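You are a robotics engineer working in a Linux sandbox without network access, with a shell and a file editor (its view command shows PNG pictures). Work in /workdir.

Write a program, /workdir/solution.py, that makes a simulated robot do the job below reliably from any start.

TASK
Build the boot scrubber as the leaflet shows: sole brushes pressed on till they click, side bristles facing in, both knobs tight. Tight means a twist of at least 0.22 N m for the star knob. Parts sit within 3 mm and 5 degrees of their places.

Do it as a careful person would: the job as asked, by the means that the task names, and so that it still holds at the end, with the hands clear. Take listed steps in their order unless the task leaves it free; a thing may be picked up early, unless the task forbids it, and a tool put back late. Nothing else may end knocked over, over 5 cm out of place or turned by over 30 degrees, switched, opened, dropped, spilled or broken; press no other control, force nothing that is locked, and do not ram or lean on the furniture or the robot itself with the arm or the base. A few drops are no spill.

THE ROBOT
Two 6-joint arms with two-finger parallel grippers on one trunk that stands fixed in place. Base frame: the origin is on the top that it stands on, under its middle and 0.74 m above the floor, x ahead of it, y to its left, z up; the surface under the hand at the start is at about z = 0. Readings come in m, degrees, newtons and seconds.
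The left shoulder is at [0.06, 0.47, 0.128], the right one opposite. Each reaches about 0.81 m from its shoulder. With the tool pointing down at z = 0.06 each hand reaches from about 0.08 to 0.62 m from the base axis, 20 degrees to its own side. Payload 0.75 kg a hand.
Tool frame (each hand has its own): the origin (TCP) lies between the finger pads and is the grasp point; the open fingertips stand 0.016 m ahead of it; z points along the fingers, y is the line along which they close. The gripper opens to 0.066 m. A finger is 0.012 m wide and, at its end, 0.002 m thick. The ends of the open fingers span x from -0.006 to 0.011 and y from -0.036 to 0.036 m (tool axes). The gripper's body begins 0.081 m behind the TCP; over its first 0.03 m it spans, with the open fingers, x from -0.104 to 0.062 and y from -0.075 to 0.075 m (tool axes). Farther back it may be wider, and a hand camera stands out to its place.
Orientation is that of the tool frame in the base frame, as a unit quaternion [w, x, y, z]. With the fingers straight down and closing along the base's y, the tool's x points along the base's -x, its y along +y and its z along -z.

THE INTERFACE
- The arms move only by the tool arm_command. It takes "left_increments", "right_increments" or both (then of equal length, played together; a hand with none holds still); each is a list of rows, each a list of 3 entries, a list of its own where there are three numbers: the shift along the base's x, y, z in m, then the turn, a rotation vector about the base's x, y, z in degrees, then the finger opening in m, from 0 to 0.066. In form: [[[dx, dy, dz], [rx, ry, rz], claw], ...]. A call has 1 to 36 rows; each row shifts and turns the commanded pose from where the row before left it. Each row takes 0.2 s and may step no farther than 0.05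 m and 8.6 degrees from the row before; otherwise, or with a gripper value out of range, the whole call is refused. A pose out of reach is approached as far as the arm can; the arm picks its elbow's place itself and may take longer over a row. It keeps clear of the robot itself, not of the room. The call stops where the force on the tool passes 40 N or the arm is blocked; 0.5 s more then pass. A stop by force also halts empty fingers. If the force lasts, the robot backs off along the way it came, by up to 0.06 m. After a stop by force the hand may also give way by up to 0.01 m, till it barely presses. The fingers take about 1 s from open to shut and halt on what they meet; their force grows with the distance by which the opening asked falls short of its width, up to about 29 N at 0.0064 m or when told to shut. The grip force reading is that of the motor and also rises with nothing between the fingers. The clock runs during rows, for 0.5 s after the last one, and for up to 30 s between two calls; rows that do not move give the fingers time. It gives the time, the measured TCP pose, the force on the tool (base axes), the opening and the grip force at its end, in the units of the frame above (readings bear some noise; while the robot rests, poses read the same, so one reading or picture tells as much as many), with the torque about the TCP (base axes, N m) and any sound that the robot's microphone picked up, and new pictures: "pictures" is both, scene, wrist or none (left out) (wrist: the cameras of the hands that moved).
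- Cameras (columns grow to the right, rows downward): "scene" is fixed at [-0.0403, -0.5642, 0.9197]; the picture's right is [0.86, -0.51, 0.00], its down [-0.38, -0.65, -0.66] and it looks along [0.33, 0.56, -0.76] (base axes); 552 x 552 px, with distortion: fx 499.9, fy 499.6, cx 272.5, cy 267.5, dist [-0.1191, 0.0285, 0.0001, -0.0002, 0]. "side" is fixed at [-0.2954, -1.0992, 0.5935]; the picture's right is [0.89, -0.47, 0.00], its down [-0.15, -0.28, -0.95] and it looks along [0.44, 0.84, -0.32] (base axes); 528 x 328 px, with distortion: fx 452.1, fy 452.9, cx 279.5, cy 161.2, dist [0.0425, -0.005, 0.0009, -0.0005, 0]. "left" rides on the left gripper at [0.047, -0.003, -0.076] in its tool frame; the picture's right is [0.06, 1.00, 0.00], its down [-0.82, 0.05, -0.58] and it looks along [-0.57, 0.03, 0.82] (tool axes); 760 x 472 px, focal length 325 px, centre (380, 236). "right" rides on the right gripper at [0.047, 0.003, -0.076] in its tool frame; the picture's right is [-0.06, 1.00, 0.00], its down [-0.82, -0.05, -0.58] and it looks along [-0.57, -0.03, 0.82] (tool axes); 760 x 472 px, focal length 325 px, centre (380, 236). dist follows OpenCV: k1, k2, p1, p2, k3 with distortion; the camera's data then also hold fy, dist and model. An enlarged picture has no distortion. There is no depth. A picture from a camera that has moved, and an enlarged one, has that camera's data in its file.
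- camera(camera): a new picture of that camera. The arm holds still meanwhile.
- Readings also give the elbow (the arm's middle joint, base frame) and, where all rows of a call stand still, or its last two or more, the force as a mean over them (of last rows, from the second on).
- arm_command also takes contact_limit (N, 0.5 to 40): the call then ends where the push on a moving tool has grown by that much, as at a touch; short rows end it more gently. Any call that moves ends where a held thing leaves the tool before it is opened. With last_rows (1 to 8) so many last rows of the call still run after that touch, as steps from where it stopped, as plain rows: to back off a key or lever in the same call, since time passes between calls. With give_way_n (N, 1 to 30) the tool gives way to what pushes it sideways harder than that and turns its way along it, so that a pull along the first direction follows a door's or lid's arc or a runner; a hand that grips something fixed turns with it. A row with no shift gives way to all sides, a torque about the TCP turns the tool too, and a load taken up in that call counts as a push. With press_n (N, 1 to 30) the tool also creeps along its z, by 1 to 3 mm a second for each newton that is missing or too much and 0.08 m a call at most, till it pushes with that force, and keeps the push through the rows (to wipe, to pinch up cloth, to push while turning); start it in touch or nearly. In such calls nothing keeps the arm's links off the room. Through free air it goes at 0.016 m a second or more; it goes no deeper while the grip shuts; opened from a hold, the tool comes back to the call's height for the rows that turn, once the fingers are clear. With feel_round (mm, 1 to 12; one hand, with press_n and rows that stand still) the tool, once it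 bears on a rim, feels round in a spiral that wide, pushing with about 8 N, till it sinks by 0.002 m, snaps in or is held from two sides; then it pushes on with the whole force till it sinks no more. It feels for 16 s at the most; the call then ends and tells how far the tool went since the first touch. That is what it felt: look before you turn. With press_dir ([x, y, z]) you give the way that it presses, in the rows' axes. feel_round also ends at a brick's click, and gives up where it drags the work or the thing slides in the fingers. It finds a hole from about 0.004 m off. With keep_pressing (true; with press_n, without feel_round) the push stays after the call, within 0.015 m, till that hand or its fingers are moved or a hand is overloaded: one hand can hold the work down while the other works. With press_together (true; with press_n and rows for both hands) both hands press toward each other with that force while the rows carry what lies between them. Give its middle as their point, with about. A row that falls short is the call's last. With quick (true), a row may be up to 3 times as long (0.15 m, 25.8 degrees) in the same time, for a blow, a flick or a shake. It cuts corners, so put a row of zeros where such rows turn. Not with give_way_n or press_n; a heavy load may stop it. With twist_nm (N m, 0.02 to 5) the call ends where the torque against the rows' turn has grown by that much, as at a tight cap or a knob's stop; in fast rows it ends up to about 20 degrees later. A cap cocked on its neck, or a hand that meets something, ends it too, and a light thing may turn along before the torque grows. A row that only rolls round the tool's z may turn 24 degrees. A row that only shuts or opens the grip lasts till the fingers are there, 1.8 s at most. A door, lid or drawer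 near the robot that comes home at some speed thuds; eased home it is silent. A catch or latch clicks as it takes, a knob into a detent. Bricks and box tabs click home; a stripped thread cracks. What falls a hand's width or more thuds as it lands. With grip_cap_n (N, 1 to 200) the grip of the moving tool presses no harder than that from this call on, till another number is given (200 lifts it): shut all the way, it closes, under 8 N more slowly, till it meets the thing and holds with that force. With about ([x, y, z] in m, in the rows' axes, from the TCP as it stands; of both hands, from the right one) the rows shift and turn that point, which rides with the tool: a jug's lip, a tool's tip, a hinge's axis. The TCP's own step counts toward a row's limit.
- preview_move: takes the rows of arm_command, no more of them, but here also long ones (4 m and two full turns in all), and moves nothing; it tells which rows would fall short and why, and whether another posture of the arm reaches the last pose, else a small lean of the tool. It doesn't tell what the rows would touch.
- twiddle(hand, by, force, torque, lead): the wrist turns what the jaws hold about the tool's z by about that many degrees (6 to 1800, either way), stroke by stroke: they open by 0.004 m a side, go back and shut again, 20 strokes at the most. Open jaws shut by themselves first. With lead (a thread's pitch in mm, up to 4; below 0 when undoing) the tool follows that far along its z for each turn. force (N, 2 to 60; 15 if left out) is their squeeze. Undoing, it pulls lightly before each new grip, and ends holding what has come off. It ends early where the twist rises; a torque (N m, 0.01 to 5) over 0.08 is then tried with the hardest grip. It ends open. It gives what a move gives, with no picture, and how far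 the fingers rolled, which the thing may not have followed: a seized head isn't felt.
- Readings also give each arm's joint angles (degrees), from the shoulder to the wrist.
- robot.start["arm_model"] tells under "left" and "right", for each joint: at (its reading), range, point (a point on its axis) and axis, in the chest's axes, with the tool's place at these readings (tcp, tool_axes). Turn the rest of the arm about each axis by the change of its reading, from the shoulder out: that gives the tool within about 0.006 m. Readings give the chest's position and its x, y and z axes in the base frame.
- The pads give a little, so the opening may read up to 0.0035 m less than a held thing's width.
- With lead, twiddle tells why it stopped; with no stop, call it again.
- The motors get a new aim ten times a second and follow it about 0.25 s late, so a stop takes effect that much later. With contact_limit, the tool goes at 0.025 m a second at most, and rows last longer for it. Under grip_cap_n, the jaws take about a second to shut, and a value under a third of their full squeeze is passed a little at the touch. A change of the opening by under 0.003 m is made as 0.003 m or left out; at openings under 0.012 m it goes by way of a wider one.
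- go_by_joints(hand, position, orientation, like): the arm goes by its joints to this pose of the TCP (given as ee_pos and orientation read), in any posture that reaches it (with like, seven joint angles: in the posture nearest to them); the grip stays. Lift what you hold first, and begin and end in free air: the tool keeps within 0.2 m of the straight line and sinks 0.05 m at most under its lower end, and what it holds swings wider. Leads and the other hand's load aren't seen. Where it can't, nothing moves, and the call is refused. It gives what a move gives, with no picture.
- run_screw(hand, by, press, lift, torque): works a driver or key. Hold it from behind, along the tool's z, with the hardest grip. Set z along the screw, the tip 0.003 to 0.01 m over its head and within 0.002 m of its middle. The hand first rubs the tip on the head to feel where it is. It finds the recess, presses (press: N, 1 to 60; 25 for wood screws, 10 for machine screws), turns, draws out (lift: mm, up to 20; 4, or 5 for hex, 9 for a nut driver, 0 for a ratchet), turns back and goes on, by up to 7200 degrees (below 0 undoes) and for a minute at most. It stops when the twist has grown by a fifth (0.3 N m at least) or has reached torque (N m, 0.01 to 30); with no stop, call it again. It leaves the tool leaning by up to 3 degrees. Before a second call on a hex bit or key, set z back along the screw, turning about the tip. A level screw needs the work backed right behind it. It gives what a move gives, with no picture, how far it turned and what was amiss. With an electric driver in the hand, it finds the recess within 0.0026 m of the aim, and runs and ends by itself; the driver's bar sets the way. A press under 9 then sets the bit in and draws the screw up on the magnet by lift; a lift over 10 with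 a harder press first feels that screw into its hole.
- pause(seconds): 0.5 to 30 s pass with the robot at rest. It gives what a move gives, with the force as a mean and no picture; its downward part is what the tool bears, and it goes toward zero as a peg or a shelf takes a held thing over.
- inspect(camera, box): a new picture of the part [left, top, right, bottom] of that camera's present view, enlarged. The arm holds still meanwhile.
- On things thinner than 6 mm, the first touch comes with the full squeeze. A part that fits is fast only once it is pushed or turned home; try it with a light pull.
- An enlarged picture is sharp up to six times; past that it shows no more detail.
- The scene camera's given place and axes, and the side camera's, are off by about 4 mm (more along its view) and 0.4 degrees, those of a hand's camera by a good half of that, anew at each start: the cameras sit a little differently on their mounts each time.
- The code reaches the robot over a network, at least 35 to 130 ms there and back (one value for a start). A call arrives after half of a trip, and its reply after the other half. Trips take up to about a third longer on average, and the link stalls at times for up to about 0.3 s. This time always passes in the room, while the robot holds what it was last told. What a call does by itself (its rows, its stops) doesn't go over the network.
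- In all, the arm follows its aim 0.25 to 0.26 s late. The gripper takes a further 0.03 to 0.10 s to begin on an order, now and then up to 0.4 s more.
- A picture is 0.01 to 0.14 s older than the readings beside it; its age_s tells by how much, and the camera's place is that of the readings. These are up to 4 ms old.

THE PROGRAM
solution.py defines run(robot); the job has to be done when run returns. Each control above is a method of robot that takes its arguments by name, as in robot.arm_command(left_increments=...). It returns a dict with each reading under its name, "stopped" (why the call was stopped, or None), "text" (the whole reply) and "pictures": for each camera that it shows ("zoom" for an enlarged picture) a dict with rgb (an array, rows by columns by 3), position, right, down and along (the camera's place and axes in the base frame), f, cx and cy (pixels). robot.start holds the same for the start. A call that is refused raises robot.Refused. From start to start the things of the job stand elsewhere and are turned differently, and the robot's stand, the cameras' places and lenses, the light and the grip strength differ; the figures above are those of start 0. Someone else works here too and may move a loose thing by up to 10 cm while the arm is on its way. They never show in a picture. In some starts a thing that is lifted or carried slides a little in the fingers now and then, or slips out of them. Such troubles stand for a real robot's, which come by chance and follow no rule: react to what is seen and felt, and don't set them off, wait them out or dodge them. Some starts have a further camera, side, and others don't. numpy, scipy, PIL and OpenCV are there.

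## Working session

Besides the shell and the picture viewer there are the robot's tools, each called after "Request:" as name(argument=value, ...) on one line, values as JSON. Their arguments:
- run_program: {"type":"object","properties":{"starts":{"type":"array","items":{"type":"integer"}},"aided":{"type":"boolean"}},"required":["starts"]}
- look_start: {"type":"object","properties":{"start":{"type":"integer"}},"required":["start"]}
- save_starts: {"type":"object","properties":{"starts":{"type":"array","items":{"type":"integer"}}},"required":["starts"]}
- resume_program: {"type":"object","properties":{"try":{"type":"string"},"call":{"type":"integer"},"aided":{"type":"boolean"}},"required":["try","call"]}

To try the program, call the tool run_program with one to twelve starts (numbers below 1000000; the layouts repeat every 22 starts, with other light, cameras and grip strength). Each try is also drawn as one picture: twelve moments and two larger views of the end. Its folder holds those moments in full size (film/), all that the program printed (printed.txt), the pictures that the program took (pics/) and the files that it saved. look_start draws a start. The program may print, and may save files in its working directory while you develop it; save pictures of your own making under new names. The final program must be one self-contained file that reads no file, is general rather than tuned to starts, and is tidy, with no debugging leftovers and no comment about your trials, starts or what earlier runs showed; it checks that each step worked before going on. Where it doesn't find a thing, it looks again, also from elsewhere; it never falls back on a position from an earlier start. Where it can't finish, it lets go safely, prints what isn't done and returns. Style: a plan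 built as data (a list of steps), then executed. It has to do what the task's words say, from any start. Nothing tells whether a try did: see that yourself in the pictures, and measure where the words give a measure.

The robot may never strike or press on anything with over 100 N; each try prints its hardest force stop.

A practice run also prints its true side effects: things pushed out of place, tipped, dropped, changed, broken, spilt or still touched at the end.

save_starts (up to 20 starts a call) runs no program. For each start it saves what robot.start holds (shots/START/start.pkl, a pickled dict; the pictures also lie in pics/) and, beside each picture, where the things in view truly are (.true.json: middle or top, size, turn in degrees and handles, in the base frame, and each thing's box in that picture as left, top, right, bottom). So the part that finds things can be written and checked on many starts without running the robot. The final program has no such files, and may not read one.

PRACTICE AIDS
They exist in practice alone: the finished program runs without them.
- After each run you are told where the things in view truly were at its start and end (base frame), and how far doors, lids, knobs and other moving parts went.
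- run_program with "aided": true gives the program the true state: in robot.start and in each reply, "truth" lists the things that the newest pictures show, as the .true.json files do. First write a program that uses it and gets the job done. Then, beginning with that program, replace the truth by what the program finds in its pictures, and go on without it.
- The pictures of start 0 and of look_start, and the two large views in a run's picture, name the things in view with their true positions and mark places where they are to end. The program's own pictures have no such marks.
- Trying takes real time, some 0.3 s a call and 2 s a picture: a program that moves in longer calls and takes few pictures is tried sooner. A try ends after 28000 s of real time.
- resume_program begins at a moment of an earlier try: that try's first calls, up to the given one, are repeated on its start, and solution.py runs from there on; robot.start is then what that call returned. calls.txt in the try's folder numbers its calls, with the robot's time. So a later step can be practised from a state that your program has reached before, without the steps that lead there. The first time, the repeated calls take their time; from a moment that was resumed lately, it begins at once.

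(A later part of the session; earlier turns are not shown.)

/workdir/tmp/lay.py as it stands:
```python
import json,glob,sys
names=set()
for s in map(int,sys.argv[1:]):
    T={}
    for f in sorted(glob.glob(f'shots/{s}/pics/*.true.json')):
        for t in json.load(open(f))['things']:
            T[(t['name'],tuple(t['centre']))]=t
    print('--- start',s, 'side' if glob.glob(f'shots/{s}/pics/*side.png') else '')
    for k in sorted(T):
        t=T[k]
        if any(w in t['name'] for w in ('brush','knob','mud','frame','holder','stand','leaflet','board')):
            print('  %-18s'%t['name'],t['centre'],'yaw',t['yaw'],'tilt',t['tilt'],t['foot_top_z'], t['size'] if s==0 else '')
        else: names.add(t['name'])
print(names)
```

```bash
cd /workdir; cat src/c_parts.py src/d_kin.py
```

```text
# ---------------------------------------------------------------- the kit, in mm

PLATE_TOP, PIN_TOP, POST_TOP, PEDESTAL_TOP, STUD_TOP = 7.0, 19.0, 41.5, 58.0, 122.0
ROW_Y, PIN_GAP, STUD_X, SLOT_Y = 18.0, 50.0, 100.0, -88.0
SOLE_TOP, SIDE_HALF, KNOB_TOP, BAR_TOP, BOARD_TOP = 45.0, 25.0, 29.0, 60.0, 8.0
DOWN = turn(Y, 180)


def at(x=0.0, y=0.0, z=0.0):
    return shift(x * MM, y * MM, z * MM)


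def frame_shape():
    solids = [block((-129.7, 129.7), (-104.8, 104.8), (1.5, PLATE_TOP), GREEN)]
    for s in (-1, 1):
        solids += [block((s * 89.7, s * 111.4), (ROW_Y - 29.7, ROW_Y + 29.7), (PLATE_TOP, PEDESTAL_TOP), GREEN),
                   block((s * 111.4, s * 116.3), (ROW_Y - 29.7, ROW_Y + 29.7), (PLATE_TOP, 75.7), GREEN),
                   block((s * 80.3, s * 97.7), (SLOT_Y - 8.8, SLOT_Y - 3.15), (PLATE_TOP, POST_TOP), GREEN),
                   block((s * 80.3, s * 97.7), (SLOT_Y + 3.15, SLOT_Y + 8.8), (PLATE_TOP, POST_TOP), GREEN),
                   block((s * 91.2, s * 97.7), (SLOT_Y - 3.15, SLOT_Y + 3.15), (PLATE_TOP, POST_TOP), GREEN),
                   rod(s * STUD_X, ROW_Y, 4, (PEDESTAL_TOP, 120.5), STEEL),
                   rod(s * STUD_X, ROW_Y, 4, (120.5, STUD_TOP), STEEL, taper=0.7)]
        solids += [rod(x, ROW_Y + s * PIN_GAP, 3.6, (PIN_TOP - 2, PIN_TOP), STEEL, taper=0.7, ragged=0.4)
                   for x in (-PIN_GAP, 0, PIN_GAP)]
    return Shape(solids)


def sole_shape(paint):
    """The back lies on z = 0, the bristles point up, y runs along it."""
    return Shape([block((-17, 17), (-75, 75), (0, 18), WOOD),
                  block((-13.5, 13.5), (-71.5, 71.5), (18, SOLE_TOP), paint, top=((-15.7, 15.7), (-72.5, 72.5)), ragged=0.8)])


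def side_shape():
    """The hole runs along z, the bristles point along x."""
    return Shape([block((-11, 11), (-75, 75), (-SIDE_HALF, SIDE_HALF), WOOD),
                  block((11, 42), (-72.3, 72.3), (-21.7, 21.7), BLUE, ragged=0.8),
                  rod(0, 0, 4.5, (-SIDE_HALF - 0.3, SIDE_HALF + 0.3), HOLE)])


def knob_shape():
    """The hub stands on z = 0, a lobe points along x."""
    lobe = np.array([(12.8, -7.4), (19.7, -2.1), (19.7, 2.1), (12.8, 7.4)])
    lobes = [lobe @ turn(Z, 60 * k)[:2, :2].T for k in range(6)]
    return Shape([rod(0, 0, 10.5, (0, 17), BLACK)] + [Solid(outline, outline, (17, KNOB_TOP - 0.5), BLACK)
                                                      for outline in [[lobe[0] for lobe in lobes], *lobes]], 1.5)


def grip(centre, closing, approach, depth):
    """The tool's pose with its pads on either side of a point, its fingertips that far past the point."""
    y, z = np.array(closing, float), np.array(approach, float)
    return pose(np.array(centre) * MM, np.c_[np.cross(y, z), y, z]) @ at(z=depth - 16)


def grips_across(centre, closing, approach, width, depth, offsets, pitches, cost=0.0):
    """Grips along a long thing, both ways round; each is (tool pose, width, cost)."""
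    along = np.cross(closing, approach)
    return [(grip(centre + along * aside, np.multiply(closing, flip), turn(closing, pitch)[:3, :3] @ approach, depth),
             width * MM, cost + abs(aside) / 20 + abs(pitch) / 15)
            for aside in offsets for pitch in pitches for flip in (1, -1)]


def knob_grips():
    """Across two valleys from above; across the star or the hub at a slant."""
    ways = [turn(Z, 30 * k)[:3, 0] for k in range(12)]
    fitting = [(grip((0, 0, 23), way, -Z, 9), 36 * MM, 0.0) for way in ways[1::2]]
    slanting = [(grip((0, 0, height), way, turn(way, pitch)[:3, :3] @ -Z, depth), width * MM, cost)
                for k, way in enumerate(ways) for pitch in (-135, -125, -50, -40, -30, 30, 40, 50, 125, 135)
                for height, depth, width, cost in ((23, 7, 36 if k % 2 else 40, 0.5 if k % 2 else 1), (6, 4, 21, 2))]
    return fitting, slanting


class Kind:
    """What a sort of thing looks like, how it can lie, and how it can be held.

    rests: the ways it lies by itself, each with the turn about the upright after which it looks the same.
    twins: the turns that leave it as it is.
    fitting: the grips that suit fitting it; turning: other grips.
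    stages: the ways to set it down that lead on to fitting it, the best first.
    """

    def __init__(self, name, shape, paint, key, rests, twins=(), fitting=(), turning=(), stages=(), halo=0.025):
        self.name, self.shape, self.paint, self.halo = name, shape, paint, halo
        self.key = np.array(key) * MM
        self.rests = [(self.lying(rotation), period) for rotation, period in rests]
        self.twins, self.fitting, self.turning = [np.eye(4), *twins], list(fitting), list(turning)
        self.stages = [[self.lying(rotation) for rotation in stage] for stage in stages]

    def lying(self, rotation):
        """The pose in which it rests on z = 0 with its key point over the origin."""
        x, y, _ = carry(rotation, self.key)
        return shift(-x, -y, -carry(rotation, self.shape.corners)[:, 2].min()) @ rotation


def sole_kind(name, paint):
    offsets, pitches = (0, -12, 12, -24, 24, -36, 36), (0, -12, 12, -24, 24)
    turning = [g for s in (-1, 1) for g in grips_across((s * 9, 0, 22.5), Z, -s * X, 45, 7, offsets[:5], pitches)]
    return Kind(name, sole_shape(paint), paint, (0, 0, 32), [(np.eye(4), 180), (turn(Y, 92), 360)], [turn(Z, 180)],
                grips_across((0, 0, SOLE_TOP - 10), X, -Z, 32, 10, offsets, pitches), turning,
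                [[np.eye(4)], [turn(Y, 30), turn(Y, -30)]])


FRAME = Kind("frame", frame_shape(), GREEN, (0, 0, 0), [(np.eye(4), 360)], halo=None)
YELLOW_SOLE, BLACK_SOLE = sole_kind("yellow sole brush", YELLOW), sole_kind("black sole brush", BLACK)
SIDE_BRUSH = Kind(
    "side brush", side_shape(), BLUE, (27, 0, 0), [(np.eye(4), 360), (turn(Y, -90), 180)], [turn(X, 180)],
    [g for s in (-1, 1) for g in grips_across((16, 0, s * 13), X, -s * Z, 54, 11, (0, -15, 15), (0, -12, 12, -24, 24, -34, 34))],
    grips_across((0, 0, 0), Z, -X, 50, -16, (0, -15, 15), (0, -15, 15)), [[np.eye(4), turn(X, 180)]])
KNOB = Kind("star knob", knob_shape(), BLACK, (0, 0, 20),
            [(np.eye(4), 60), (turn(X, 180), 60), (turn(X, 66), 360)],
            [turn(Z, 60 * k) for k in range(1, 6)], *knob_grips(),
            [[np.eye(4)], [turn(X, 90) @ turn(Z, 30 * k) for k in range(12)]])
BAR = Kind("mud bar", Shape([block((-90, 90), (-2.3, 2.3), (0, BAR_TOP), STEEL)]), STEEL, (0, 0, 30),
           [(turn(X, 90), 180)], [turn(Z, 180)], grips_across((0, 0, BAR_TOP - 14), Y, -Z, 5, 14, (0, -15, 15), (0, -12, 12)))
HOLDER = Kind("bar holder", Shape([block((-70, 70), (s * 2.8, s * 18), (0, 22), WOOD) for s in (-1, 1)]), WOOD, (0, 10, 22),
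              [(np.eye(4), 360)])
HELD_BAR = Kind("mud bar in its holder", Shape(HOLDER.shape.solids + [block((-90, 90), (-2.3, 2.3), (8, 8 + BAR_TOP), STEEL)]),
                WOOD, (0, 10, 22), [(np.eye(4), 360)])
BOARD = Kind("board", Shape([block((-85, 85), (-120, 120), (0, BOARD_TOP), WOOD)]), WOOD, (0, 0, 0), [(np.eye(4), 180)], halo=0.2)


# ---------------------------------------------------------------- the arms' kinematics

UPPER_ARM, FOREARM, HAND = np.array([0.06, 0.0, 0.3]), 0.3, 0.2
JOINT_LOW, JOINT_HIGH = np.array([-175, -104, 2, -175, -105, -175]), np.array([175, 70, 178, 175, 126, 175])


class Linkage:
    """Waist, shoulder, elbow, forearm roll, wrist pitch and wrist roll of one arm, in degrees."""

    def __init__(self, shoulder):
        self.shoulder = np.array(shoulder, float)
        self.mirror = -np.sign(shoulder[1])

    def links(self, q):
        """Poses of the upper arm, the forearm and the tool."""
        upper = pose(self.shoulder) @ turn(Z, self.mirror * q[0]) @ turn(Y, q[1])
        fore = upper @ pose(UPPER_ARM) @ turn(Y, q[2] - 90)
        wrist = fore @ shift(FOREARM) @ turn(X, self.mirror * q[3]) @ turn(Y, q[4])
        return upper, fore, wrist @ shift(HAND) @ turn(X, self.mirror * q[5]) @ turn(Y, 90)

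    def tool(self, q):
        return self.links(q)[2]

    def joints(self, tool, near=None):
        """The joint angles for a pose of the tool, nearest to those given; None where it is out of reach."""
        x, y, z = tool[:3, 3] - HAND * tool[:3, 2] - self.shoulder
        out, length = np.hypot(x, y), np.linalg.norm(UPPER_ARM)
        bend = (out ** 2 + z ** 2 - length ** 2 - FOREARM ** 2) / (2 * length * FOREARM)
        if abs(bend) > 1:
            return None
        bend, crank = np.arccos(bend), np.arctan2(UPPER_ARM[0], UPPER_ARM[2])
        lean = np.arctan2(out, z) - np.arctan2(FOREARM * np.sin(bend), length + FOREARM * np.cos(bend))
        q = np.degrees([self.mirror * np.arctan2(y, x), lean - crank, bend + crank])
        m = (turn(Z, self.mirror * q[0]) @ turn(Y, q[1] + q[2] - 90)).T[:3, :3] @ (tool @ turn(Y, -90))[:3, :3]
        options = []
        for s in (1, -1):
            wrist = np.degrees([self.mirror * np.arctan2(s * m[1, 0], -s * m[2, 0]), s * np.arccos(np.clip(m[0, 0], -1, 1)),
                                self.mirror * np.arctan2(s * m[0, 1], s * m[0, 2])])
            options.append(np.r_[q, wrist])
        if near is None:
            return options[0]
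        options = [near + (o - near + 180) % 360 - 180 for o in options]
        return min(options, key=lambda o: np.abs(o - near).sum())


# ---------------------------------------------------------------- the robot's body and the room, in mm

BASE = Shape([rod(0, 0, 105, (-128, -95)), rod(0, 0, 80, (-95, -40)), rod(0, 0, 62, (-40, 35))])
UPPER_LINK = Shape([block((-25, 25), (-32, 32), (0, 325)), block((25, 85), (-45, 45), (272, 325))], 8)
FORE_LINK = Shape([block((-20, 70), (-45, 45), (-25, 25)), block((70, 200), (-28, 28), (-25, 25)),
                   block((200, 325), (-36, 36), (-30, 30))], 8)
PALM = Shape([block((-25, 23), (-76, 76), (-96, -72)), block((-40, 20), (-32, 32), (-200, -84)),
              block((23, 62), (-11, 11), (-92, -70)),
              block((-116, -40), (-24, 24), (-134, -115)), block((-116, -55), (-24, 24), (-115, -96), top=((-110, -98), (-24, 24)))])
FINGER = Shape([block((-24, 22), (4.5, 28), (-72, -45), top=((-29, 28), (2.5, 27))),
                block((-29, 28), (2.5, 27), (-45, -25), top=((-20, 22), (1.5, 20))),
                block((-20, 22), (1.5, 20), (-25, 0), top=((-7, 12), (0.3, 8))),
                block((-7, 12), (0.3, 8), (0, 16), top=((-4, 8), (0, 2.5)))], 2)
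MIRROR = np.diag([1.0, -1.0, 1.0, 1.0])


def hand(tool, opening):
    return [(PALM, tool), (FINGER, tool @ shift(y=opening / 2)), (FINGER, tool @ MIRROR @ shift(y=opening / 2))]


TABLE = Shape([block((-400, 900), (-1000, 700), (-300, 0))])
WALL_AND_POLE = Shape([block((-400, 900), (586, 700), (-10, 900)), rod(0, 0, 55, (-10, 120)), block((-150, 30), (-35, 35), (120, 900))])
LEAFLET_AND_NEXT_WORKPLACE = Shape([block((528, 760), (-108, 328), (-10, 275), top=((705, 760), (-108, 328))),
                                    block((180, 760), (-900, -280), (-10, 90)), block((440, 760), (-900, -285), (90, 290))])
ROOM = [(shape, np.eye(4)) for shape in (LEAFLET_AND_NEXT_WORKPLACE, WALL_AND_POLE, TABLE)]
WORK_AREA = (0.08, 0.68), (-0.29, 0.575)
```

```bash
cd /workdir; cat src/e_arm.py src/f_bench.py
```

```text
# ---------------------------------------------------------------- one arm

WIDE, STILL = 0.066, np.zeros(6)
EASY_LOW, EASY_HIGH = np.array([-120, -75, 27, -115, 18, -168]), np.array([120, 66, 165, 115, 121, 168])
PLAY = np.array([0.12, 0.5, 0.22, 0.1, 0.05, 0.1])


class Setback(Exception):
    """A move or a check went wrong; the step may be tried afresh."""


def camera_pose(picture):
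    axes = np.stack([picture["right"], picture["down"], picture["along"]], 1)
    return pose(picture["position"], Rotation.from_matrix(axes).as_matrix())


def between(a, b, share):
    return nudged(a, share * offset(b, a))


class Arm:
    """Moves one arm by its true pose: the readings are put right by the calibration, the joints' play is taken up."""

    def __init__(self, robot, side):
        self.robot, self.side = robot, side
        model = robot.start["arm_model"][side]
        self.linkage = Linkage(np.add(robot.start["chest position"], model["point"][1]))
        self.zeros, self.mount = np.zeros(6), np.eye(4)
        self.absorb(robot.start)
        self.claw, self.aim, self.sense = WIDE, self.q.copy(), np.zeros(6)
        picture = robot.start["pictures"][side]
        self.lens, self.white = inv(self.reading) @ camera_pose(picture), table_colour(picture["rgb"])
        self.optics = picture
        self.sightings, self.load = [], None

    def absorb(self, reply):
        def read(name):
            return reply[f"{self.side}_{name}"]
        w, x, y, z = read("orientation")
        self.reading = pose(read("ee_pos"), Rotation.from_quat([x, y, z, w]).as_matrix())
        self.q = np.delete(read("joint angles"), 2)
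        exact = self.linkage.joints(self.reading, self.q)
        if exact is not None and np.abs(exact - self.q).max() < 0.5:
            self.q = exact
        self.opening, self.force, self.reply = read("opening"), np.array(read("ft_force")), reply
        return reply

    def truly(self, q, reading, zeros=None):
        """The true pose of something on the hand, from its pose as read."""
        return self.linkage.tool(q + (self.zeros if zeros is None else zeros)) @ inv(self.linkage.tool(q)) @ reading

    @property
    def tool(self):
        return self.truly(self.q, self.reading)

    @property
    def joints(self):
        return self.q + self.zeros

    def body(self, q=None, opening=None):
        upper, fore, tool = self.linkage.links(self.joints if q is None else q)
        return [(BASE, pose(self.linkage.shoulder)), (UPPER_LINK, upper), (FORE_LINK, fore),
                *hand(self.tool if q is None else tool, self.opening if opening is None else opening)]

    def reach(self, tool):
        """Joint angles for a pose, well inside the arm's range; None if there are none."""
        q = self.linkage.joints(tool)
        return q if q is not None and (q > EASY_LOW).all() and (q < EASY_HIGH).all() else None

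    def line(self, target, pace):
        """Joint angles along the straight way to a pose, a row for each pace, slowing down at the end."""
        q, origin, way = self.joints, self.tool, []
        distance, angle = apart(target, origin)
        count = int(max(distance / pace, angle / min(6.0, pace * 400))) + 1
        for k in range(1, count + 1):
            q = self.linkage.joints(between(origin, target, np.sin(np.pi / 2 * k / count)), q)
            if q is None or (q < JOINT_LOW).any() or (q > JOINT_HIGH).any():
                raise Setback("a pose is out of reach")
            way.append(q)
        return way

    def sweep(self, start, end):
        """Joint angles evenly from one posture to another, slowing down at the end."""
        length = max(np.abs(end - start).max() / 7, apart(self.linkage.tool(start), self.linkage.tool(end))[0] / 0.04)
        return [start + (end - start) * np.sin(np.pi / 2 * share) for share in np.linspace(0, 1, int(1.4 * length) + 3)[1:]]

    def command(self, rows, **options):
        for first in range(0, len(rows), 36):
            part = [[(row[:3]).tolist(), np.degrees(row[3:]).tolist(), self.claw] for row in rows[first:first + 36]]
            reply = self.absorb(self.robot.arm_command(**{f"{self.side}_increments": part}, **options))
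            if reply["stopped"]:
                self.aim, self.sense = self.q.copy(), np.zeros(6)
                break
        return reply

    def follow(self, way, rest=2, **options):
        """Runs through true joint angles, one row each; a joint that turns back is given its play on top."""
        last, rows = self.q, []
        for q in way:
            step = q - self.zeros - last
            step[np.abs(step) < 0.03] = 0
            sense = np.where(step == 0, self.sense, np.sign(step))
            aim = self.aim + step + (sense - self.sense) * PLAY
            row = offset(self.linkage.tool(aim), self.linkage.tool(self.aim))
            count = int(max(np.linalg.norm(row[:3]) / 0.049, np.degrees(np.linalg.norm(row[3:])) / 8.5)) + 1
            rows += [row / count] * count
            self.aim, self.sense, last = aim, sense, last + step
        return self.command(rows + [STILL] * rest, **options)

    def go(self, target, pace=0.02, **options):
        reply = self.follow(self.line(target, pace), **options)
        if reply["stopped"]:
            raise Setback(f"the {self.side} arm was stopped: {reply['stopped']}")

    def settle(self, target, within=1.0, tries=4, **options):
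        """Corrects the tool's pose till it is within so many mm across, and twice that in height."""
        for _ in range(tries):
            miss = offset(target, self.tool) / spread((within, within, 2 * within), (1.5 * within, 1.5 * within, 0.6 * within))
            if max(np.linalg.norm(miss[:2]), *np.abs(miss[2:])) < 1:
                return
            self.go(between(self.tool, target, 0.85), 0.01, **options)

    def fingers(self, opening, **options):
        self.claw = float(np.clip(opening, 0, WIDE))
        return self.command([STILL] * 3, **options)


def calibrate(arms, landmark):
    """Solves for the arms' joint zeros and camera seats from their sightings of a landmark; gives its pose."""
    doubts = np.r_[spread((30, 30, 0.5), (0.1, 0.1, 5)), np.tile(np.r_[1.2, 0.6, 0.6, 3, 3, 3, spread(2.5, 0.25)], len(arms))]

    def misses(x):
        values, out = x * doubts, [x]
        place = nudged(landmark, values[:6])
        for arm, own in zip(arms, values[6:].reshape(-1, 12)):
            mount = nudged(np.eye(4), own[6:])
            out += [weight @ offset(arm.truly(q, camera, own[:6]) @ mount @ seen, place)
                    for q, camera, seen, weight in arm.sightings]
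        return np.concatenate(out)

    values = least_squares(misses, np.zeros(len(doubts)), loss="soft_l1", f_scale=2.0, xtol=1e-4).x * doubts
    for arm, own in zip(arms, values[6:].reshape(-1, 12)):
        arm.zeros, arm.mount = own[:6], nudged(np.eye(4), own[6:])
    return nudged(landmark, values[:6])


# ---------------------------------------------------------------- what stands where

CALIBRATION_VIEWS = {
    "left": [(0, 78, 0.30), (80, 80, 0.27), (140, 82, 0.27), (-10, 50, 0.30), (-90, 75, 0.28), (-150, 80, 0.27), (-40, 85, 0.25)],
    "right": [(0, 60, 0.30), (-40, 55, 0.30), (30, 55, 0.30), (-10, 35, 0.33), (60, 60, 0.30), (10, 42, 0.28)]}
TOUR = [("left", (0.24, 0.42)), ("left", (0.48, 0.42)), ("left", (0.42, 0.10)), ("right", (0.20, -0.16)), ("right", (0.40, -0.14))]
PARKED = {"left": shift(0.32, 0.36, 0.28) @ DOWN, "right": shift(0.28, -0.50, 0.32) @ DOWN}


class Thing:
    def __init__(self, kind):
        self.kind, self.place, self.fitted, self.views = kind, None, False, []

    @property
    def middle(self):
        return carry(self.place, self.kind.shape.middle)


def first(options):
    return next((option for option in options if option is not None), None)


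def zoom_box(picture, camera, points):
    """The part of a camera's picture that holds these points."""
    matrix = np.array([[picture["f"], 0, picture["cx"]], [0, picture["f"], picture["cy"]], [0, 0, 1]], float)
    local = carry(inv(camera), points)
    local[:, :2] = np.clip(local[:, :2] / np.maximum(local[:, 2:], 0.01), -1.2, 1.2)
    local[:, 2] = 1
    pixels = cv2.projectPoints(local, np.zeros(3), np.zeros(3), matrix, np.array(picture.get("dist", [0] * 5), float))[0][:, 0]
    size = np.array(picture["rgb"].shape[1::-1])
    half = np.minimum(size * max(1 / 6, (np.ptp(pixels, axis=0) / size).max()), size) / 2
    middle = np.clip((pixels.min(0) + pixels.max(0)) / 2, half, size - half)
    return [int(v) for v in (*(middle - half), *(middle + half))]


def around(point, radius):
    return point + radius * np.vstack([np.eye(3), -np.eye(3)])


class Bench:
    """Keeps track of the things on the table by looking, and moves the arms clear of them."""

    def __init__(self, robot):
        self.robot = robot
        self.arms = {side: Arm(robot, side) for side in ("left", "right")}
        self.left, self.right = self.arms.values()
        self.scene = robot.start["pictures"]["scene"]
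        self.scene_camera, self.scene_white = camera_pose(self.scene), table_colour(self.scene["rgb"])
        self.frame, self.board, self.holder = Thing(FRAME), Thing(BOARD), Thing(HOLDER)
        self.parts = [Thing(kind) for kind in (YELLOW_SOLE, SIDE_BRUSH, SIDE_BRUSH, BLACK_SOLE, BLACK_SOLE, KNOB, KNOB, BAR)]

    def standing(self, but=()):
        return [thing for thing in (self.frame, self.board, self.holder, *self.parts) if thing.place is not None and thing not in but]

    def shapes(self, but=()):
        return [(thing.kind.shape, thing.place) for thing in self.standing(but)]

    # ---- pictures

    def masked(self, view, margin):
        return view.without(self.left.body() + self.right.body() + ROOM[:1], margin)

    def scene_view(self, points):
        box = zoom_box(self.scene, camera_pose(self.scene), points)
        picture = self.robot.inspect(camera="scene", box=box)["pictures"]["zoom"]
        camera = self.scene_camera @ inv(camera_pose(self.scene)) @ camera_pose(picture)
        return self.masked(View(picture, camera, self.scene_white, (0.3, 0.03)), 5)

    def overview(self):
        """The work area in two halves, from the scene camera."""
        xs, (low, high) = WORK_AREA
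        return [self.scene_view(np.array([(x, y, 0.03) for x in xs for y in ys])) for ys in ((0.15, high), (low, 0.22))]

    def hand_view(self, arm, points=None):
        camera = arm.tool @ arm.lens @ arm.mount
        if points is None:
            picture = self.robot.camera(camera=arm.side)["pictures"][arm.side]
        else:
            picture = self.robot.inspect(camera=arm.side, box=zoom_box(arm.optics, camera, points))["pictures"]["zoom"]
        margin = int((4 if arm.sightings else 14) * picture["f"] / arm.optics["f"])
        return self.masked(View(picture, camera, arm.white, (0.5, 0.12)), margin)

    def viewpoint(self, arm, target, azimuth, elevation, distance):
        """Joint angles from which the hand's camera sees the target above the fingertips, if it is safe there."""
        sight = (turn(Z, azimuth) @ turn(Y, elevation))[:3, 0]
        tool = turn(Z, azimuth) @ turn(Y, elevation + 15 - 90) @ DOWN
        tool[:3, 3] = target - distance * sight - tool[:3, :3] @ arm.lens[:3, 3]
        q = arm.reach(tool)
        return q if q is not None and self.clearance(arm, q, WIDE) > 0.02 else None

    def look(self, arm, target, distance, count=1):
        """Views of a point from the hand's camera, from well different sides."""
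        views, used = [], []
        options = [(azimuth, elevation, self.viewpoint(arm, target, azimuth, elevation, distance + farther), 900 * farther)
                   for azimuth in range(0, 360, 30) for elevation in (76, 62, 48) for farther in (0, 0.06)]
        options = [option for option in options if option[2] is not None]
        while options and len(views) < count:
            def cost(option):
                azimuth, elevation, q, extra = option
                sameness = sum(abs(np.cos(np.radians(azimuth - other))) + 2 * (azimuth == other) for other in used)
                return np.abs(q - arm.joints).max() + 4 * (76 - elevation) + 250 * sameness + 2 * extra
            best = options.pop(int(np.argmin([cost(option) for option in options])))
            self.travel(arm, best[2], WIDE)
            views.append(self.hand_view(arm))
            used.append(best[0])
        return views

    def tour(self):
        views = [view for side, (x, y) in TOUR for view in self.look(self.arms[side], np.array([x, y, 0.02]), 0.3)]
        self.park(self.right)
        return views

    # ---- finding things

    def hunt(self, kind, views, area, but=(), tries=3):
        """The likeliest pose of a thing of this kind within the area, other than those known; None if there is none."""
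        known = [thing for thing in self.standing(but) if thing.kind.paint == kind.paint or kind.paint == WOOD]
        fresh = [view.without([(thing.kind.shape, thing.place) for thing in known], 2) for view in views]
        step = max(kind.shape.radius / 10, 0.005)
        spots, level = grid(*area, step), kind.rests[0][0] @ pose(kind.key) @ at(z=4)
        signs = [pick(v.paints[kind.paint] * (1 - v.blind), v.project(spots + level[:3, 3]), cv2.BORDER_CONSTANT) for v in fresh]
        spots = spots[(np.max(signs, axis=0) > 0.6) & np.all([solid.gap(spots) > 0 for solid in ROOM[0][0].solids], axis=0)]
        if not len(spots):
            return None
        others, found = self.shapes(but), []
        lift, doubt = (at(z=4), ((6, 6, 4), (4, 4, 6))) if kind.fitting else (at(), ((8, 8, 1), (0.5, 0.5, 6)))
        for rest, period in kind.rests:
            poses = [turn(Z, yaw) @ lift @ rest for yaw in range(0, period, 12)]
            scores = cover(kind.shape, poses, spots, fresh, kind.halo)
            for _ in range(tries):
                k, i = np.unravel_index(scores.argmax(), scores.shape)
                if scores[k, i] <= 0:
                    break
                guess = sharpen(kind.shape, pose(spots[i]) @ poses[k], fresh, step, kind.halo)
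                fit = Fit(kind.shape, guess, views, doubt, others)
                share, seen = agreement(kind.shape, fit.place, fresh, kind.paint, others)
                area = cover(kind.shape, [fit.place], np.zeros((1, 3)), fresh)[0, 0] / kind.shape.radius ** 2 / max(seen, 1)
                note("  cand", kind.name, period, fit.place, fit.quality, share, seen, area)  #D
                if fit.quality > 0.35 and share > 0.65 and seen > 0.4:
                    found.append((fit.quality + share + min(seen, 1) + area / 2, fit.place))
                alike = np.abs((np.arange(len(poses)) - k) * 12 % period - period / 2) > period / 2 - 40
                scores[np.ix_(alike, np.linalg.norm(spots - spots[i], axis=1) < 0.04)] = 0
        return max(found, key=lambda f: f[0])[1] if found else None

    def seek(self, thing, views, area=WORK_AREA):
        """Looks for a thing in these views and notes where it is."""
        place = None
        if thing.kind is BAR and not thing.fitted:
            both = self.hunt(HELD_BAR, views, area, (thing, self.holder), 6)
            if both is not None:
                self.holder.place, place = both, both @ at(z=8)
        thing.place = self.hunt(thing.kind, views, area, (thing,)) if place is None and thing.kind is not BAR else place
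        note("seek", thing.kind.name, thing.place)  #D
        return thing.place is not None

    def take_stock(self, views):
        """Forgets the loose parts that aren't where they were, and looks for all that are missing."""
        for thing in self.parts:
            if thing.place is not None and not thing.fitted:
                shown = self.holder if thing.kind is BAR and self.holder.place is not None else thing
                share, seen = agreement(shown.kind.shape, shown.place, views, shown.kind.paint, self.shapes((thing, shown)))
                if seen > 0.3 and share < 0.6:
                    thing.place = None
        for thing in (*self.parts[:-1], self.board, self.parts[-1]):
            if thing.place is None:
                self.seek(thing, views)

    def sight_frame(self, arm):
        """Takes the frame in the hand's camera as one more sighting for the calibration."""
        view, guess = self.hand_view(arm), self.frame.place
        view.slack = (0.01, 0.001)
        for step in (0.012,) if arm.sightings else (0.03, 0.012):
            guess = sharpen(FRAME.shape, guess, [view], step)
        fit = Fit(FRAME.shape, guess, [view], (20, 5), reaches=(20, 10, 5, 2.5))
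        note("sight", arm.side, fit.quality, offset(fit.place, self.frame.place) * 1000)  #D
        if fit.quality > 0.5:
            weight = np.linalg.cholesky(np.linalg.inv(fit.covariance + np.diag(spread(0.4, 0.15) ** 2))).T
            arm.sightings.append((arm.q, arm.reading @ arm.lens, inv(view.camera) @ fit.place, weight))
            self.frame.place = calibrate(list(self.arms.values()), self.frame.place)

    def get_bearings(self):
        """Finds the frame, calibrates both arms and the scene camera on it, and finds the parts."""
        if not self.seek(self.frame, self.overview()) and not self.seek(self.frame, self.tour()):
            raise Setback("the frame wasn't found")
        for arm in (self.right, self.left):
            middle = self.frame.place[:3, 3]
            for azimuth, elevation, distance in CALIBRATION_VIEWS[arm.side]:
                q = self.viewpoint(arm, middle, heading(middle - arm.linkage.shoulder) + azimuth, elevation, distance)
                if q is not None:
                    self.travel(arm, q, WIDE)
                    self.sight_frame(arm)
            if len(arm.sightings) < 3:
                raise Setback(f"the {arm.side} hand's camera didn't show the frame")
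            self.park(arm)
        view = self.scene_view(carry(self.frame.place, FRAME.shape.corners))
        view.slack = (0.01, 0.001)
        seen = Fit(FRAME.shape, sharpen(FRAME.shape, self.frame.place, [view], 0.012), [view], (10, 0.6))
        fit = Fit(FRAME.shape, self.frame.place, [view.seen_from(self.frame.place @ inv(seen.place) @ view.camera, (6, 0.4))],
                  (0.01, 0.001), reaches=(2.5, 1.2))
        note("scene", seen.quality, fit.quality, offset(fit.cameras[0], view.camera) * 1000)  #D
        if fit.quality > 0.4:
            self.scene_camera = fit.cameras[0] @ inv(view.camera) @ self.scene_camera
        self.take_stock(self.tour() + self.overview())

    # ---- moving about

    def clearance(self, arm, q, opening, but=(), load=None):
        """The least gap between the arm in this posture, with its load, and all else."""
        body = arm.body(q, opening)
        if load is not None:
            body.append((load[0].kind.shape, body[3][1] @ load[1]))
            but = (*but, load[0])
        links, rest = (np.vstack([carry(place, shape.probes) for shape, place in part]) for part in (body[1:3], body[3:]))
        other = self.right if arm is self.left else self.left
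        points = np.vstack([links, rest])
        return min([shape.gap(place, points) for shape, place in ROOM + self.shapes(but) + other.body()] +
                   [shape.gap(place, rest) for shape, place in body[:2]])

    def travel(self, arm, q, opening=None):
        """Goes to a posture by a way that keeps clear of everything."""
        opening = arm.claw if opening is None else opening
        room = max(opening, arm.opening)

        def gap(posture):
            return self.clearance(arm, posture, room, load=arm.load)

        def raised(posture, height):
            tool = arm.linkage.tool(posture)
            inward = unit((arm.linkage.shoulder - tool[:3, 3]) * (1, 1, 0))
            return first(arm.reach(pose(height * Z + back * inward) @ tool) for back in (0, 0.04, 0.08))

        start, hub = arm.joints, arm.reach(PARKED[arm.side])
        margin = min(0.015, gap(start) - MM, gap(q) - MM)
        detours = [[]] + [via for h in (0.05, 0.12) for via in ([raised(start, h)], [raised(q, h)], [raised(start, h), raised(q, h)])]
        for via in detours + [[*before, hub, *after] for before in ([], [raised(start, 0.1)]) for after in ([], [raised(q, 0.1)])]:
            if any(posture is None for posture in via):
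                continue
            way = [posture for a, b in itertools.pairwise([start, *via, q]) for posture in arm.sweep(a, b)]
            if all(gap(posture) > margin for a, b in itertools.pairwise([start, *way]) for posture in ((a + b) / 2, b)):
                arm.claw = opening
                reply = arm.follow(way)
                if reply["stopped"]:
                    raise Setback(f"the {arm.side} arm was stopped: {reply['stopped']}")
                return
        raise Setback("there is no clear way")

    def park(self, arm):
        if apart(arm.tool, PARKED[arm.side])[0] > 0.03:
            self.travel(arm, arm.reach(PARKED[arm.side]))
```

```bash
cd /workdir; cat tmp/dev.py tmp/lib.py tmp/util.py solution.py; ls runs
```

```text
"""dev harness: runs src/* with notes to dbg.txt, records calls"""
import sys,os,time,pickle,traceback; sys.path.insert(0,'/workdir/tmp')
import lib
from lib import *
LOG=open('dbg.txt','w') if '/runs/' in os.getcwd() else sys.stdout
STATE=dict(n=0,t=0,truth={},pics=0)
def fmt(a):
    if isinstance(a,np.ndarray) and a.shape==(4,4):
        return '<%.1f %.1f %.1f|y%.1f t%.1f>'%(*(a[:3,3]*1e3),heading(a[:3,1]),np.degrees(np.arccos(np.clip(a[2,2],-1,1))))
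    if isinstance(a,np.ndarray): return '['+' '.join('%.2f'%v if abs(v)<10 else '%.1f'%v for v in a.ravel())+']'
    if isinstance(a,(float,np.floating)): return '%.3g'%a
    return str(a)
def note(*a): print('%d:%.0f'%(STATE['n'],STATE['t']),*map(fmt,a),file=LOG,flush=True)
lib.note=note
def e6(a,b): return offset(a,b)*np.r_[[1e3]*3,[57.3]*3]
lib.e6=e6
def snap(name,views,things,scale=1):
    if '/runs/' in os.getcwd() or STATE.get('snap'):
        save('s%03d_%s.jpg'%(STATE['n'],name),tile([draw(v,things,scale=scale) for v in views],min(len(views),2)))
lib.snap=snap
class Rec:
    def __init__(s,robot): s.r=robot; s.start=robot.start; s.Refused=robot.Refused; s.f=open('log.pkl','wb'); s.put(robot.start)
    def put(s,x):
        r=x[2] if isinstance(x,tuple) else x
        pics={k:{**p,'rgb':cv2.imencode('.png',p['rgb'],[16,1])[1]} for k,p in (r.get('pictures') or {}).items()}
        r={**r,'pictures':pics}; pickle.dump((*x[:2],r) if isinstance(x,tuple) else r,s.f); s.f.flush()
    def __getattr__(s,n):
        f=getattr(s.r,n)
        def g(**kw):
            r=f(**kw); s.put((n,kw,r)); STATE['n']+=1; STATE['t']=r.get('time',STATE['t']); seen(n,kw,r); return r
        return g
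def seen(n,kw,r):
    extra=[l for l in r.get('text','').split('\n') if l and not l.startswith(('left','right','chest','time','truth','picture'))] if n not in('inspect','camera') else []
    if extra or r.get('stopped'): note('   !',n,r.get('stopped'),' | '.join(extra)[:400])
def read_log(d):
    out=[]
    with open(d+'/log.pkl','rb') as f:
        while True:
            try: x=pickle.load(f)
            except EOFError: break
            out.append(x)
    return out
def unpack(r): return {**r,'pictures':{k:{**p,'rgb':cv2.imdecode(p['rgb'],1)} for k,p in r['pictures'].items()}}
class End(BaseException): pass
class Replay:
    class Refused(Exception): pass
    def __init__(s,d,stop=10**9,strict=True): s.log=read_log(d); s.start=unpack(s.log[0]); s.stop=stop; STATE['n']=0
    def __getattr__(s,n):
        def g(**kw):
            STATE['n']+=1
            if STATE['n']>=min(len(s.log),s.stop+1): raise End('end of log')
            m,k,r=s.log[STATE['n']]
            if m!=n: raise End('diverged at %d: %s vs %s'%(STATE['n'],n,m))
            STATE['t']=r.get('time',STATE['t']); seen(n,kw,r); return unpack(r)
        return g
def guarded(f,robot):
    t0=time.time()
    try: f(Rec(robot))
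    except Exception: note(traceback.format_exc()); print('CRASH',traceback.format_exc()[-300:])
    note('real',time.time()-t0,'cpu',time.process_time())
import sys,glob; sys.path.insert(0,'/workdir/tmp')
from util import *
for _f in sorted(glob.glob('/workdir/src/*.py')): exec(compile(open(_f).read(),_f,'exec'))
def campose(p):
    return pose(p['position'],Rotation.from_matrix(camR(p)).as_matrix())
def draw(view,things,edges=None,scale=1,img=None,col=(255,0,255)):
    im=cv2.resize(view.rgb,None,fx=scale,fy=scale,interpolation=cv2.INTER_CUBIC) if img is None else img
    for i,(sh,pl) in enumerate(things):
        e=Edges(view,sh,pl,[t for j,t in enumerate(things) if j!=i],reach=3)
        m=e.pull(np.zeros(len(e.index)),1.0)[2]
        for p,mm in zip(e.pixels,m): cv2.circle(im,tuple((((p+.5)*scale-.5)*16).astype(int).tolist()),14,col if mm>.1 else (255,255,0),-1,cv2.LINE_AA,4)
    return im
def tile(ims,cols):
    h=max(i.shape[0] for i in ims); w=max(i.shape[1] for i in ims); rows=(len(ims)+cols-1)//cols
    M=np.zeros((rows*h,cols*w,3),np.uint8)
    for k,i in enumerate(ims): M[(k//cols)*h:(k//cols)*h+i.shape[0],(k%cols)*w:(k%cols)*w+i.shape[1]]=i
    return M
def fitcam(v,things,reaches=(40,20,10,5,4)):
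    for reach in reaches:
        es=[Edges(v,sh,pl,[t for j,t in enumerate(things) if j!=i],reach=reach) for i,(sh,pl) in enumerate(things)]
        cam=v.camera
        for blur in np.geomspace(reach/2,max(reach/8,0.6),6):
            mv=lambda c: np.concatenate([e.moved(pl,c) for e,(sh,pl) in zip(es,things)])
            m=mv(cam); J=np.stack([(mv(nudged(cam,1e-5*d))-m)/1e-5 for d in np.eye(6)],1)
            pl_=[e.pull(e.moved(pl,cam),blur) for e,(sh,pl) in zip(es,things)]
            g=np.concatenate([p[0] for p in pl_]); w=np.concatenate([p[1] for p in pl_])
            if reach>10: w=w*np.concatenate([e.inner!=e.outer for e in es])
            H=J.T@(w[:,None]*J)+np.diag([1/.01**2]*3+[1/.05**2]*3)
            cam=nudged(cam,np.linalg.solve(H,J.T@(w*g)))
        v.camera=cam
    return np.mean(np.concatenate([p[2] for p in pl_])>.1),np.linalg.inv(H)
PAL=np.array([[0,200,0],[200,130,70],[255,255,0],[0,60,255],[255,0,255],[60,90,90]],np.float32)
def paintpic(v): return np.clip(sum(p[...,None]*c for p,c in zip(v.paints,PAL)),0,255).astype(np.uint8)
import json, cv2, numpy as np, glob, pickle
from scipy.spatial.transform import Rotation as Rot
from scipy.optimize import least_squares
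np.set_printoptions(precision=4,suppress=True,linewidth=170)
def load(f):
    f=f[:-4] if f.endswith('.png') else f
    p=json.load(open(f+'.json'))
    for k in ('position','right','down','along','dist'):
        if k in p: p[k]=np.array(p[k],float)
    p['rgb']=cv2.imread(f+'.png')[...,::-1].copy()
    return p
def truth(s):
    T={}
    for f in sorted(glob.glob(f'/workdir/shots/{s%22}/pics/*.true.json')+glob.glob(f'/workdir/shots/{s%22+22}/pics/*.true.json')):
        for t in json.load(open(f))['things']: T[(t['name'],tuple(t['centre']))]=t
    return list(T.values())
def camR(p): return np.stack([p['right'],p['down'],p['along']],1)
def save(f,rgb): cv2.imwrite(f,np.ascontiguousarray(rgb[...,::-1]))
import sys; sys.path.insert(0,'/workdir/tmp')
from dev import *
def job(robot):
    b=Bench(robot); b.get_bearings()
    note([a.zeros.round(2) for a in b.arms.values()])
    for t in b.parts:
        if t.place is None: continue
        arm=b.right if t.middle[1]<-.02 else b.left; m=t.middle
        v=b.look(arm,m,.24 if t.kind is not KNOB else .18,2)
        b.seek(t,v,((m[0]-.07,m[0]+.07),(m[1]-.07,m[1]+.07)))
        if t.place is not None: snap(t.kind.name[:5],v,[(t.kind.shape,t.place)])
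        if arm is b.right: b.park(arm)
def run(robot): guarded(job,robot)
003_start2
004_start2
005_start2
006_start15
006_start17
006_start23
006_start3
006_start7
006_start9
007_start3
007_start9
008_start15
008_start3
008_start9
009_start0
009_start10
009_start17
009_start3
```

View /workdir/start0/pics/000_scene.png

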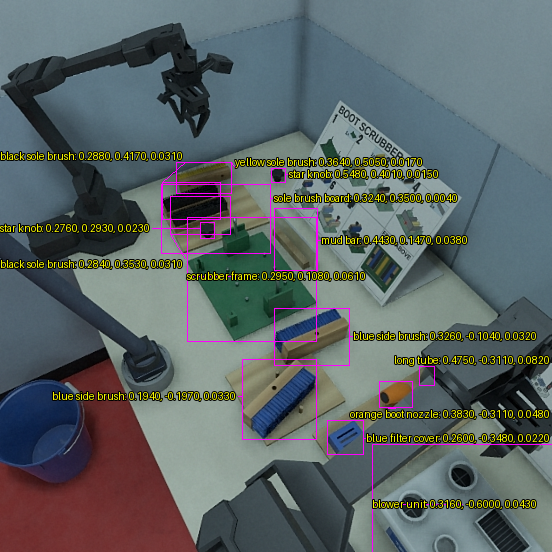

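```bash
cd /workdir; python3 tmp/lay.py 0 3 10 17; ls runs/009_start0; cat runs/009_start0/dbg.txt | tail -50
```

```text
--- start 0 side
  black sole brush   [0.284, 0.353, 0.031] yaw -94.0 tilt 0 [0.008, 0.053] [0.034, 0.15, 0.045]
  black sole brush   [0.288, 0.417, 0.031] yaw -94.0 tilt 0 [0.008, 0.053] [0.034, 0.15, 0.045]
  blue side brush    [0.194, -0.197, 0.033] yaw 106.0 tilt 0 [0.008, 0.058] [0.054, 0.15, 0.05]
  blue side brush    [0.326, -0.104, 0.032] yaw -91.0 tilt 5 [0.0, 0.064] [0.054, 0.15, 0.05]
  mud bar            [0.443, 0.147, 0.038] yaw -89.0 tilt 0 [0.008, 0.068] [0.18, 0.005, 0.06]
  scrubber frame     [0.295, 0.108, 0.061] yaw -92.0 tilt 0 [0.0, 0.122] [0.26, 0.21, 0.122]
  sole brush board   [0.324, 0.35, 0.004] yaw -94.0 tilt 0 [0.0, 0.008] [0.17, 0.24, 0.008]
  star knob          [0.276, 0.293, 0.023] yaw -114.0 tilt 0 [0.008, 0.037] [0.04, 0.036, 0.029]
  star knob          [0.548, 0.401, 0.015] yaw 140.0 tilt 0 [0.0, 0.029] [0.04, 0.036, 0.029]
  yellow sole brush  [0.364, 0.505, 0.017] yaw 84.0 tilt 92 [-0.001, 0.035] [0.034, 0.15, 0.045]
--- start 3 side
  black sole brush   [0.326, 0.371, 0.025] yaw -113.0 tilt 92 [0.007, 0.043] 
  black sole brush   [0.361, 0.497, 0.021] yaw 89.0 tilt 92 [-0.001, 0.043] 
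  blue side brush    [0.338, -0.109, 0.033] yaw -78.0 tilt 0 [0.008, 0.058] 
  blue side brush    [0.356, -0.195, 0.033] yaw -78.0 tilt 0 [0.008, 0.058] 
  mud bar            [0.466, 0.134, 0.038] yaw -74.0 tilt 0 [0.008, 0.068] 
  scrubber frame     [0.279, 0.106, 0.061] yaw -88.0 tilt 0 [0.0, 0.122] 
  sole brush board   [0.359, 0.349, 0.004] yaw -92.0 tilt 0 [0.0, 0.008] 
  star knob          [0.474, 0.335, 0.023] yaw -16.0 tilt 0 [0.008, 0.037] 
  star knob          [0.506, 0.386, 0.016] yaw -92.0 tilt 65 [-0.007, 0.038] 
  yellow sole brush  [0.317, 0.287, 0.031] yaw -92.0 tilt 0 [0.008, 0.053] 
--- start 10 side
  black sole brush   [0.29, 0.355, 0.031] yaw -90.0 tilt 0 [0.008, 0.053] 
  black sole brush   [0.314, 0.48, 0.022] yaw 62.0 tilt 89 [0.0, 0.044] 
  blue side brush    [0.172, -0.158, 0.032] yaw 122.0 tilt 6 [0.0, 0.065] 
  blue side brush    [0.447, -0.144, 0.025] yaw -25.0 tilt 0 [0.0, 0.05] 
  cover board        [0.36, -0.348, 0.012] yaw -90.0 tilt 0 [0.0, 0.024] 
  mud bar            [0.481, 0.074, 0.038] yaw -88.0 tilt 0 [0.008, 0.068] 
  scrubber frame     [0.276, 0.116, 0.061] yaw -93.0 tilt 0 [0.0, 0.122] 
  star knob          [0.421, 0.512, 0.015] yaw 67.0 tilt 0 [0.0, 0.029] 
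  star knob          [0.502, 0.379, 0.015] yaw -153.0 tilt 180 [0.0, 0.029] 
  yellow sole brush  [0.29, 0.291, 0.031] yaw -90.0 tilt 0 [0.008, 0.053] 
--- start 17 side
  black sole brush   [0.295, 0.41, 0.031] yaw -85.0 tilt 0 [0.008, 0.053] 
  black sole brush   [0.326, 0.334, 0.025] yaw 113.0 tilt 92 [0.007, 0.043] 
  blue side brush    [0.257, -0.203, 0.033] yaw -77.0 tilt 0 [0.008, 0.058] 
  blue side brush    [0.459, -0.119, 0.025] yaw 159.0 tilt 0 [0.0, 0.05] 
  cover board        [0.36, -0.348, 0.012] yaw -90.0 tilt 0 [0.0, 0.024] 
  mud bar            [0.448, 0.128, 0.038] yaw -90.0 tilt 0 [0.008, 0.068] 
  scrubber frame     [0.271, 0.109, 0.061] yaw 90.0 tilt 0 [0.0, 0.122] 
  star knob          [0.493, 0.287, 0.015] yaw 88.0 tilt 0 [0.0, 0.029] 
  star knob          [0.501, 0.429, 0.015] yaw 92.0 tilt 180 [0.0, 0.029] 
  yellow sole brush  [0.308, 0.511, 0.017] yaw 101.0 tilt 92 [-0.001, 0.035] 
{'orange boot nozzle', 'long tube', 'yellow glove cap', 'blower unit', 'short tube', 'blue filter cover'}
calls.txt
dbg.txt
film
film.png
log.pkl
pics
printed.txt
s043_yello.jpg
s047_side .jpg
s053_side .jpg
s059_black.jpg
s063_black.jpg
s067_star .jpg
s071_star .jpg
solution.py
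39:95   cand mud bar in its holder 360 <205.5 -109.0 -1.1|y-90.6 t0.2> 0.0845 0.989 2.1 -0.215
39:95   cand mud bar in its holder 360 <267.5 -181.2 -0.0|y151.9 t0.2> 0.0289 0.914 1.44 -0.079
39:95   cand mud bar in its holder 360 <260.9 -177.4 0.0|y-25.9 t0.2> 0.0281 0.932 1.08 -0.063
39:95   cand mud bar in its holder 360 <238.1 -123.9 -0.8|y-102.9 t0.1> 0.0411 0.993 2.07 -0.213
39:95   cand mud bar in its holder 360 <145.5 -161.2 -0.6|y2.4 t0.0> 0.0922 0.992 1.5 -0.207
39:95 seek mud bar None
39:95 [array([ 1.64,  0.16, -0.38, -1.3 , -0.7 ,  4.45]), array([ 0.97,  0.24, -0.33, -3.07,  1.81,  0.14])]
43:122   cand yellow sole brush 180 <368.6 500.5 9.5|y174.7 t30.6> 0.334 0.57 1.98 0.0272
43:122   cand yellow sole brush 360 <366.4 479.2 17.3|y174.1 t91.2> 0.936 1 1.99 0.625
43:122   cand yellow sole brush 360 <367.9 479.4 16.1|y174.3 t91.4> 0.902 1 2 0.622
43:122   cand yellow sole brush 360 <322.1 484.7 14.3|y173.8 t91.6> 0.672 0.811 1.79 0.328
43:122 seek yellow sole brush <366.4 479.2 17.3|y174.1 t91.2>
47:135   cand side brush 360 <320.9 -122.3 33.3|y178.4 t5.0> 0.909 0.989 1.88 0.676
47:135   cand side brush 360 <272.4 -121.0 37.4|y178.4 t5.1> 0.52 0.804 1.72 0.399
47:135   cand side brush 360 <356.9 -123.2 29.9|y178.4 t5.6> 0.657 0.868 1.63 0.389
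47:135   cand side brush 180 <320.1 -103.5 15.1|y178.6 t88.2> 0.435 0.618 1.88 0.213
47:135 seek side brush <320.9 -122.3 33.3|y178.4 t5.0>
53:159   cand side brush 360 <185.2 -183.9 34.8|y16.1 t1.0> 0.865 0.997 1.78 0.864
53:159   cand side brush 360 <207.5 -177.6 36.2|y16.1 t1.4> 0.602 0.883 1.67 0.639
53:159   cand side brush 360 <199.7 -237.0 34.6|y-164.0 t4.7> 0.476 1 1.93 0.359
53:159   cand side brush 180 <187.7 -201.5 7.9|y-163.4 t105.3> 0.323 0.906 1.86 0.78
53:159   cand side brush 180 <253.7 -185.2 -3.1|y-163.9 t99.3> 0.201 0.604 1.4 0.165
53:159 seek side brush <185.2 -183.9 34.8|y16.1 t1.0>
59:177   cand black sole brush 180 <289.0 414.9 0.3|y176.4 t3.7> 0.85 0.972 1.92 0.672
59:177   cand black sole brush 180 <230.1 418.8 0.0|y176.0 t1.4> 0.73 0.806 1.38 0.382
59:177   cand black sole brush 180 <323.3 412.5 1.1|y175.9 t1.3> 0.598 0.793 1.83 0.405
59:177   cand black sole brush 360 <289.6 387.0 24.9|y176.5 t69.1> 0.748 0.996 1.97 0.777
59:177   cand black sole brush 360 <264.1 385.9 39.6|y175.8 t74.7> 0.686 0.89 1.71 0.573
59:177   cand black sole brush 360 <335.0 380.5 41.9|y176.2 t75.4> 0.615 0.73 1.78 0.341
59:177 seek black sole brush <289.0 414.9 0.3|y176.4 t3.7>
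63:186   cand black sole brush 180 <285.2 348.1 0.2|y176.2 t3.9> 0.81 0.987 1.92 0.702
63:186   cand black sole brush 180 <253.9 350.5 0.6|y175.8 t4.0> 0.574 0.856 1.73 0.491
63:186   cand black sole brush 180 <313.9 346.4 1.8|y176.4 t4.4> 0.565 0.785 1.93 0.39
63:186   cand black sole brush 360 <287.4 381.9 27.2|y-3.7 t80.7> 0.627 0.998 1.96 0.707
63:186   cand black sole brush 360 <283.6 318.5 36.5|y174.3 t89.0> 0.685 0.969 1.78 0.751
63:186   cand black sole brush 360 <263.6 382.5 27.8|y-3.9 t76.9> 0.565 0.9 1.71 0.561
63:186 seek black sole brush <285.2 348.1 0.2|y176.2 t3.9>
67:194   cand star knob 60 <549.4 390.7 -2.2|y109.8 t2.1> 0.751 0.98 1.98 1.17
67:194   cand star knob 60 <553.5 393.1 31.9|y-98.5 t174.2> 0.18 0.947 1.9 1.2
67:194   cand star knob 360 <545.2 377.1 6.8|y-100.6 t55.6> 0.274 0.936 1.97 1.15
67:194   cand star knob 360 <562.2 381.3 11.9|y-53.5 t61.2> 0.26 0.924 1.97 1.1
67:194   cand star knob 360 <565.5 396.2 14.5|y12.8 t60.3> 0.283 0.901 1.89 1.06
67:194 seek star knob <549.4 390.7 -2.2|y109.8 t2.1>
71:203   cand star knob 60 <275.1 290.4 5.6|y95.6 t5.6> 0.779 0.919 2 0.975
71:203   cand star knob 60 <279.1 289.8 46.2|y-84.8 t176.8> 0.699 0.912 2 1.03
71:203   cand star knob 360 <291.4 296.4 10.2|y42.7 t43.6> 0.529 0.858 1.98 0.933
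71:203   cand star knob 360 <275.8 306.4 22.6|y108.5 t58.9> 0.332 0.833 1.9 0.874
71:203   cand star knob 360 <293.4 283.6 17.4|y-19.2 t57.1> 0.424 0.838 2 0.885
71:203 seek star knob <275.1 290.4 5.6|y95.6 t5.6>
71:203 real 162 cpu 32.6
```

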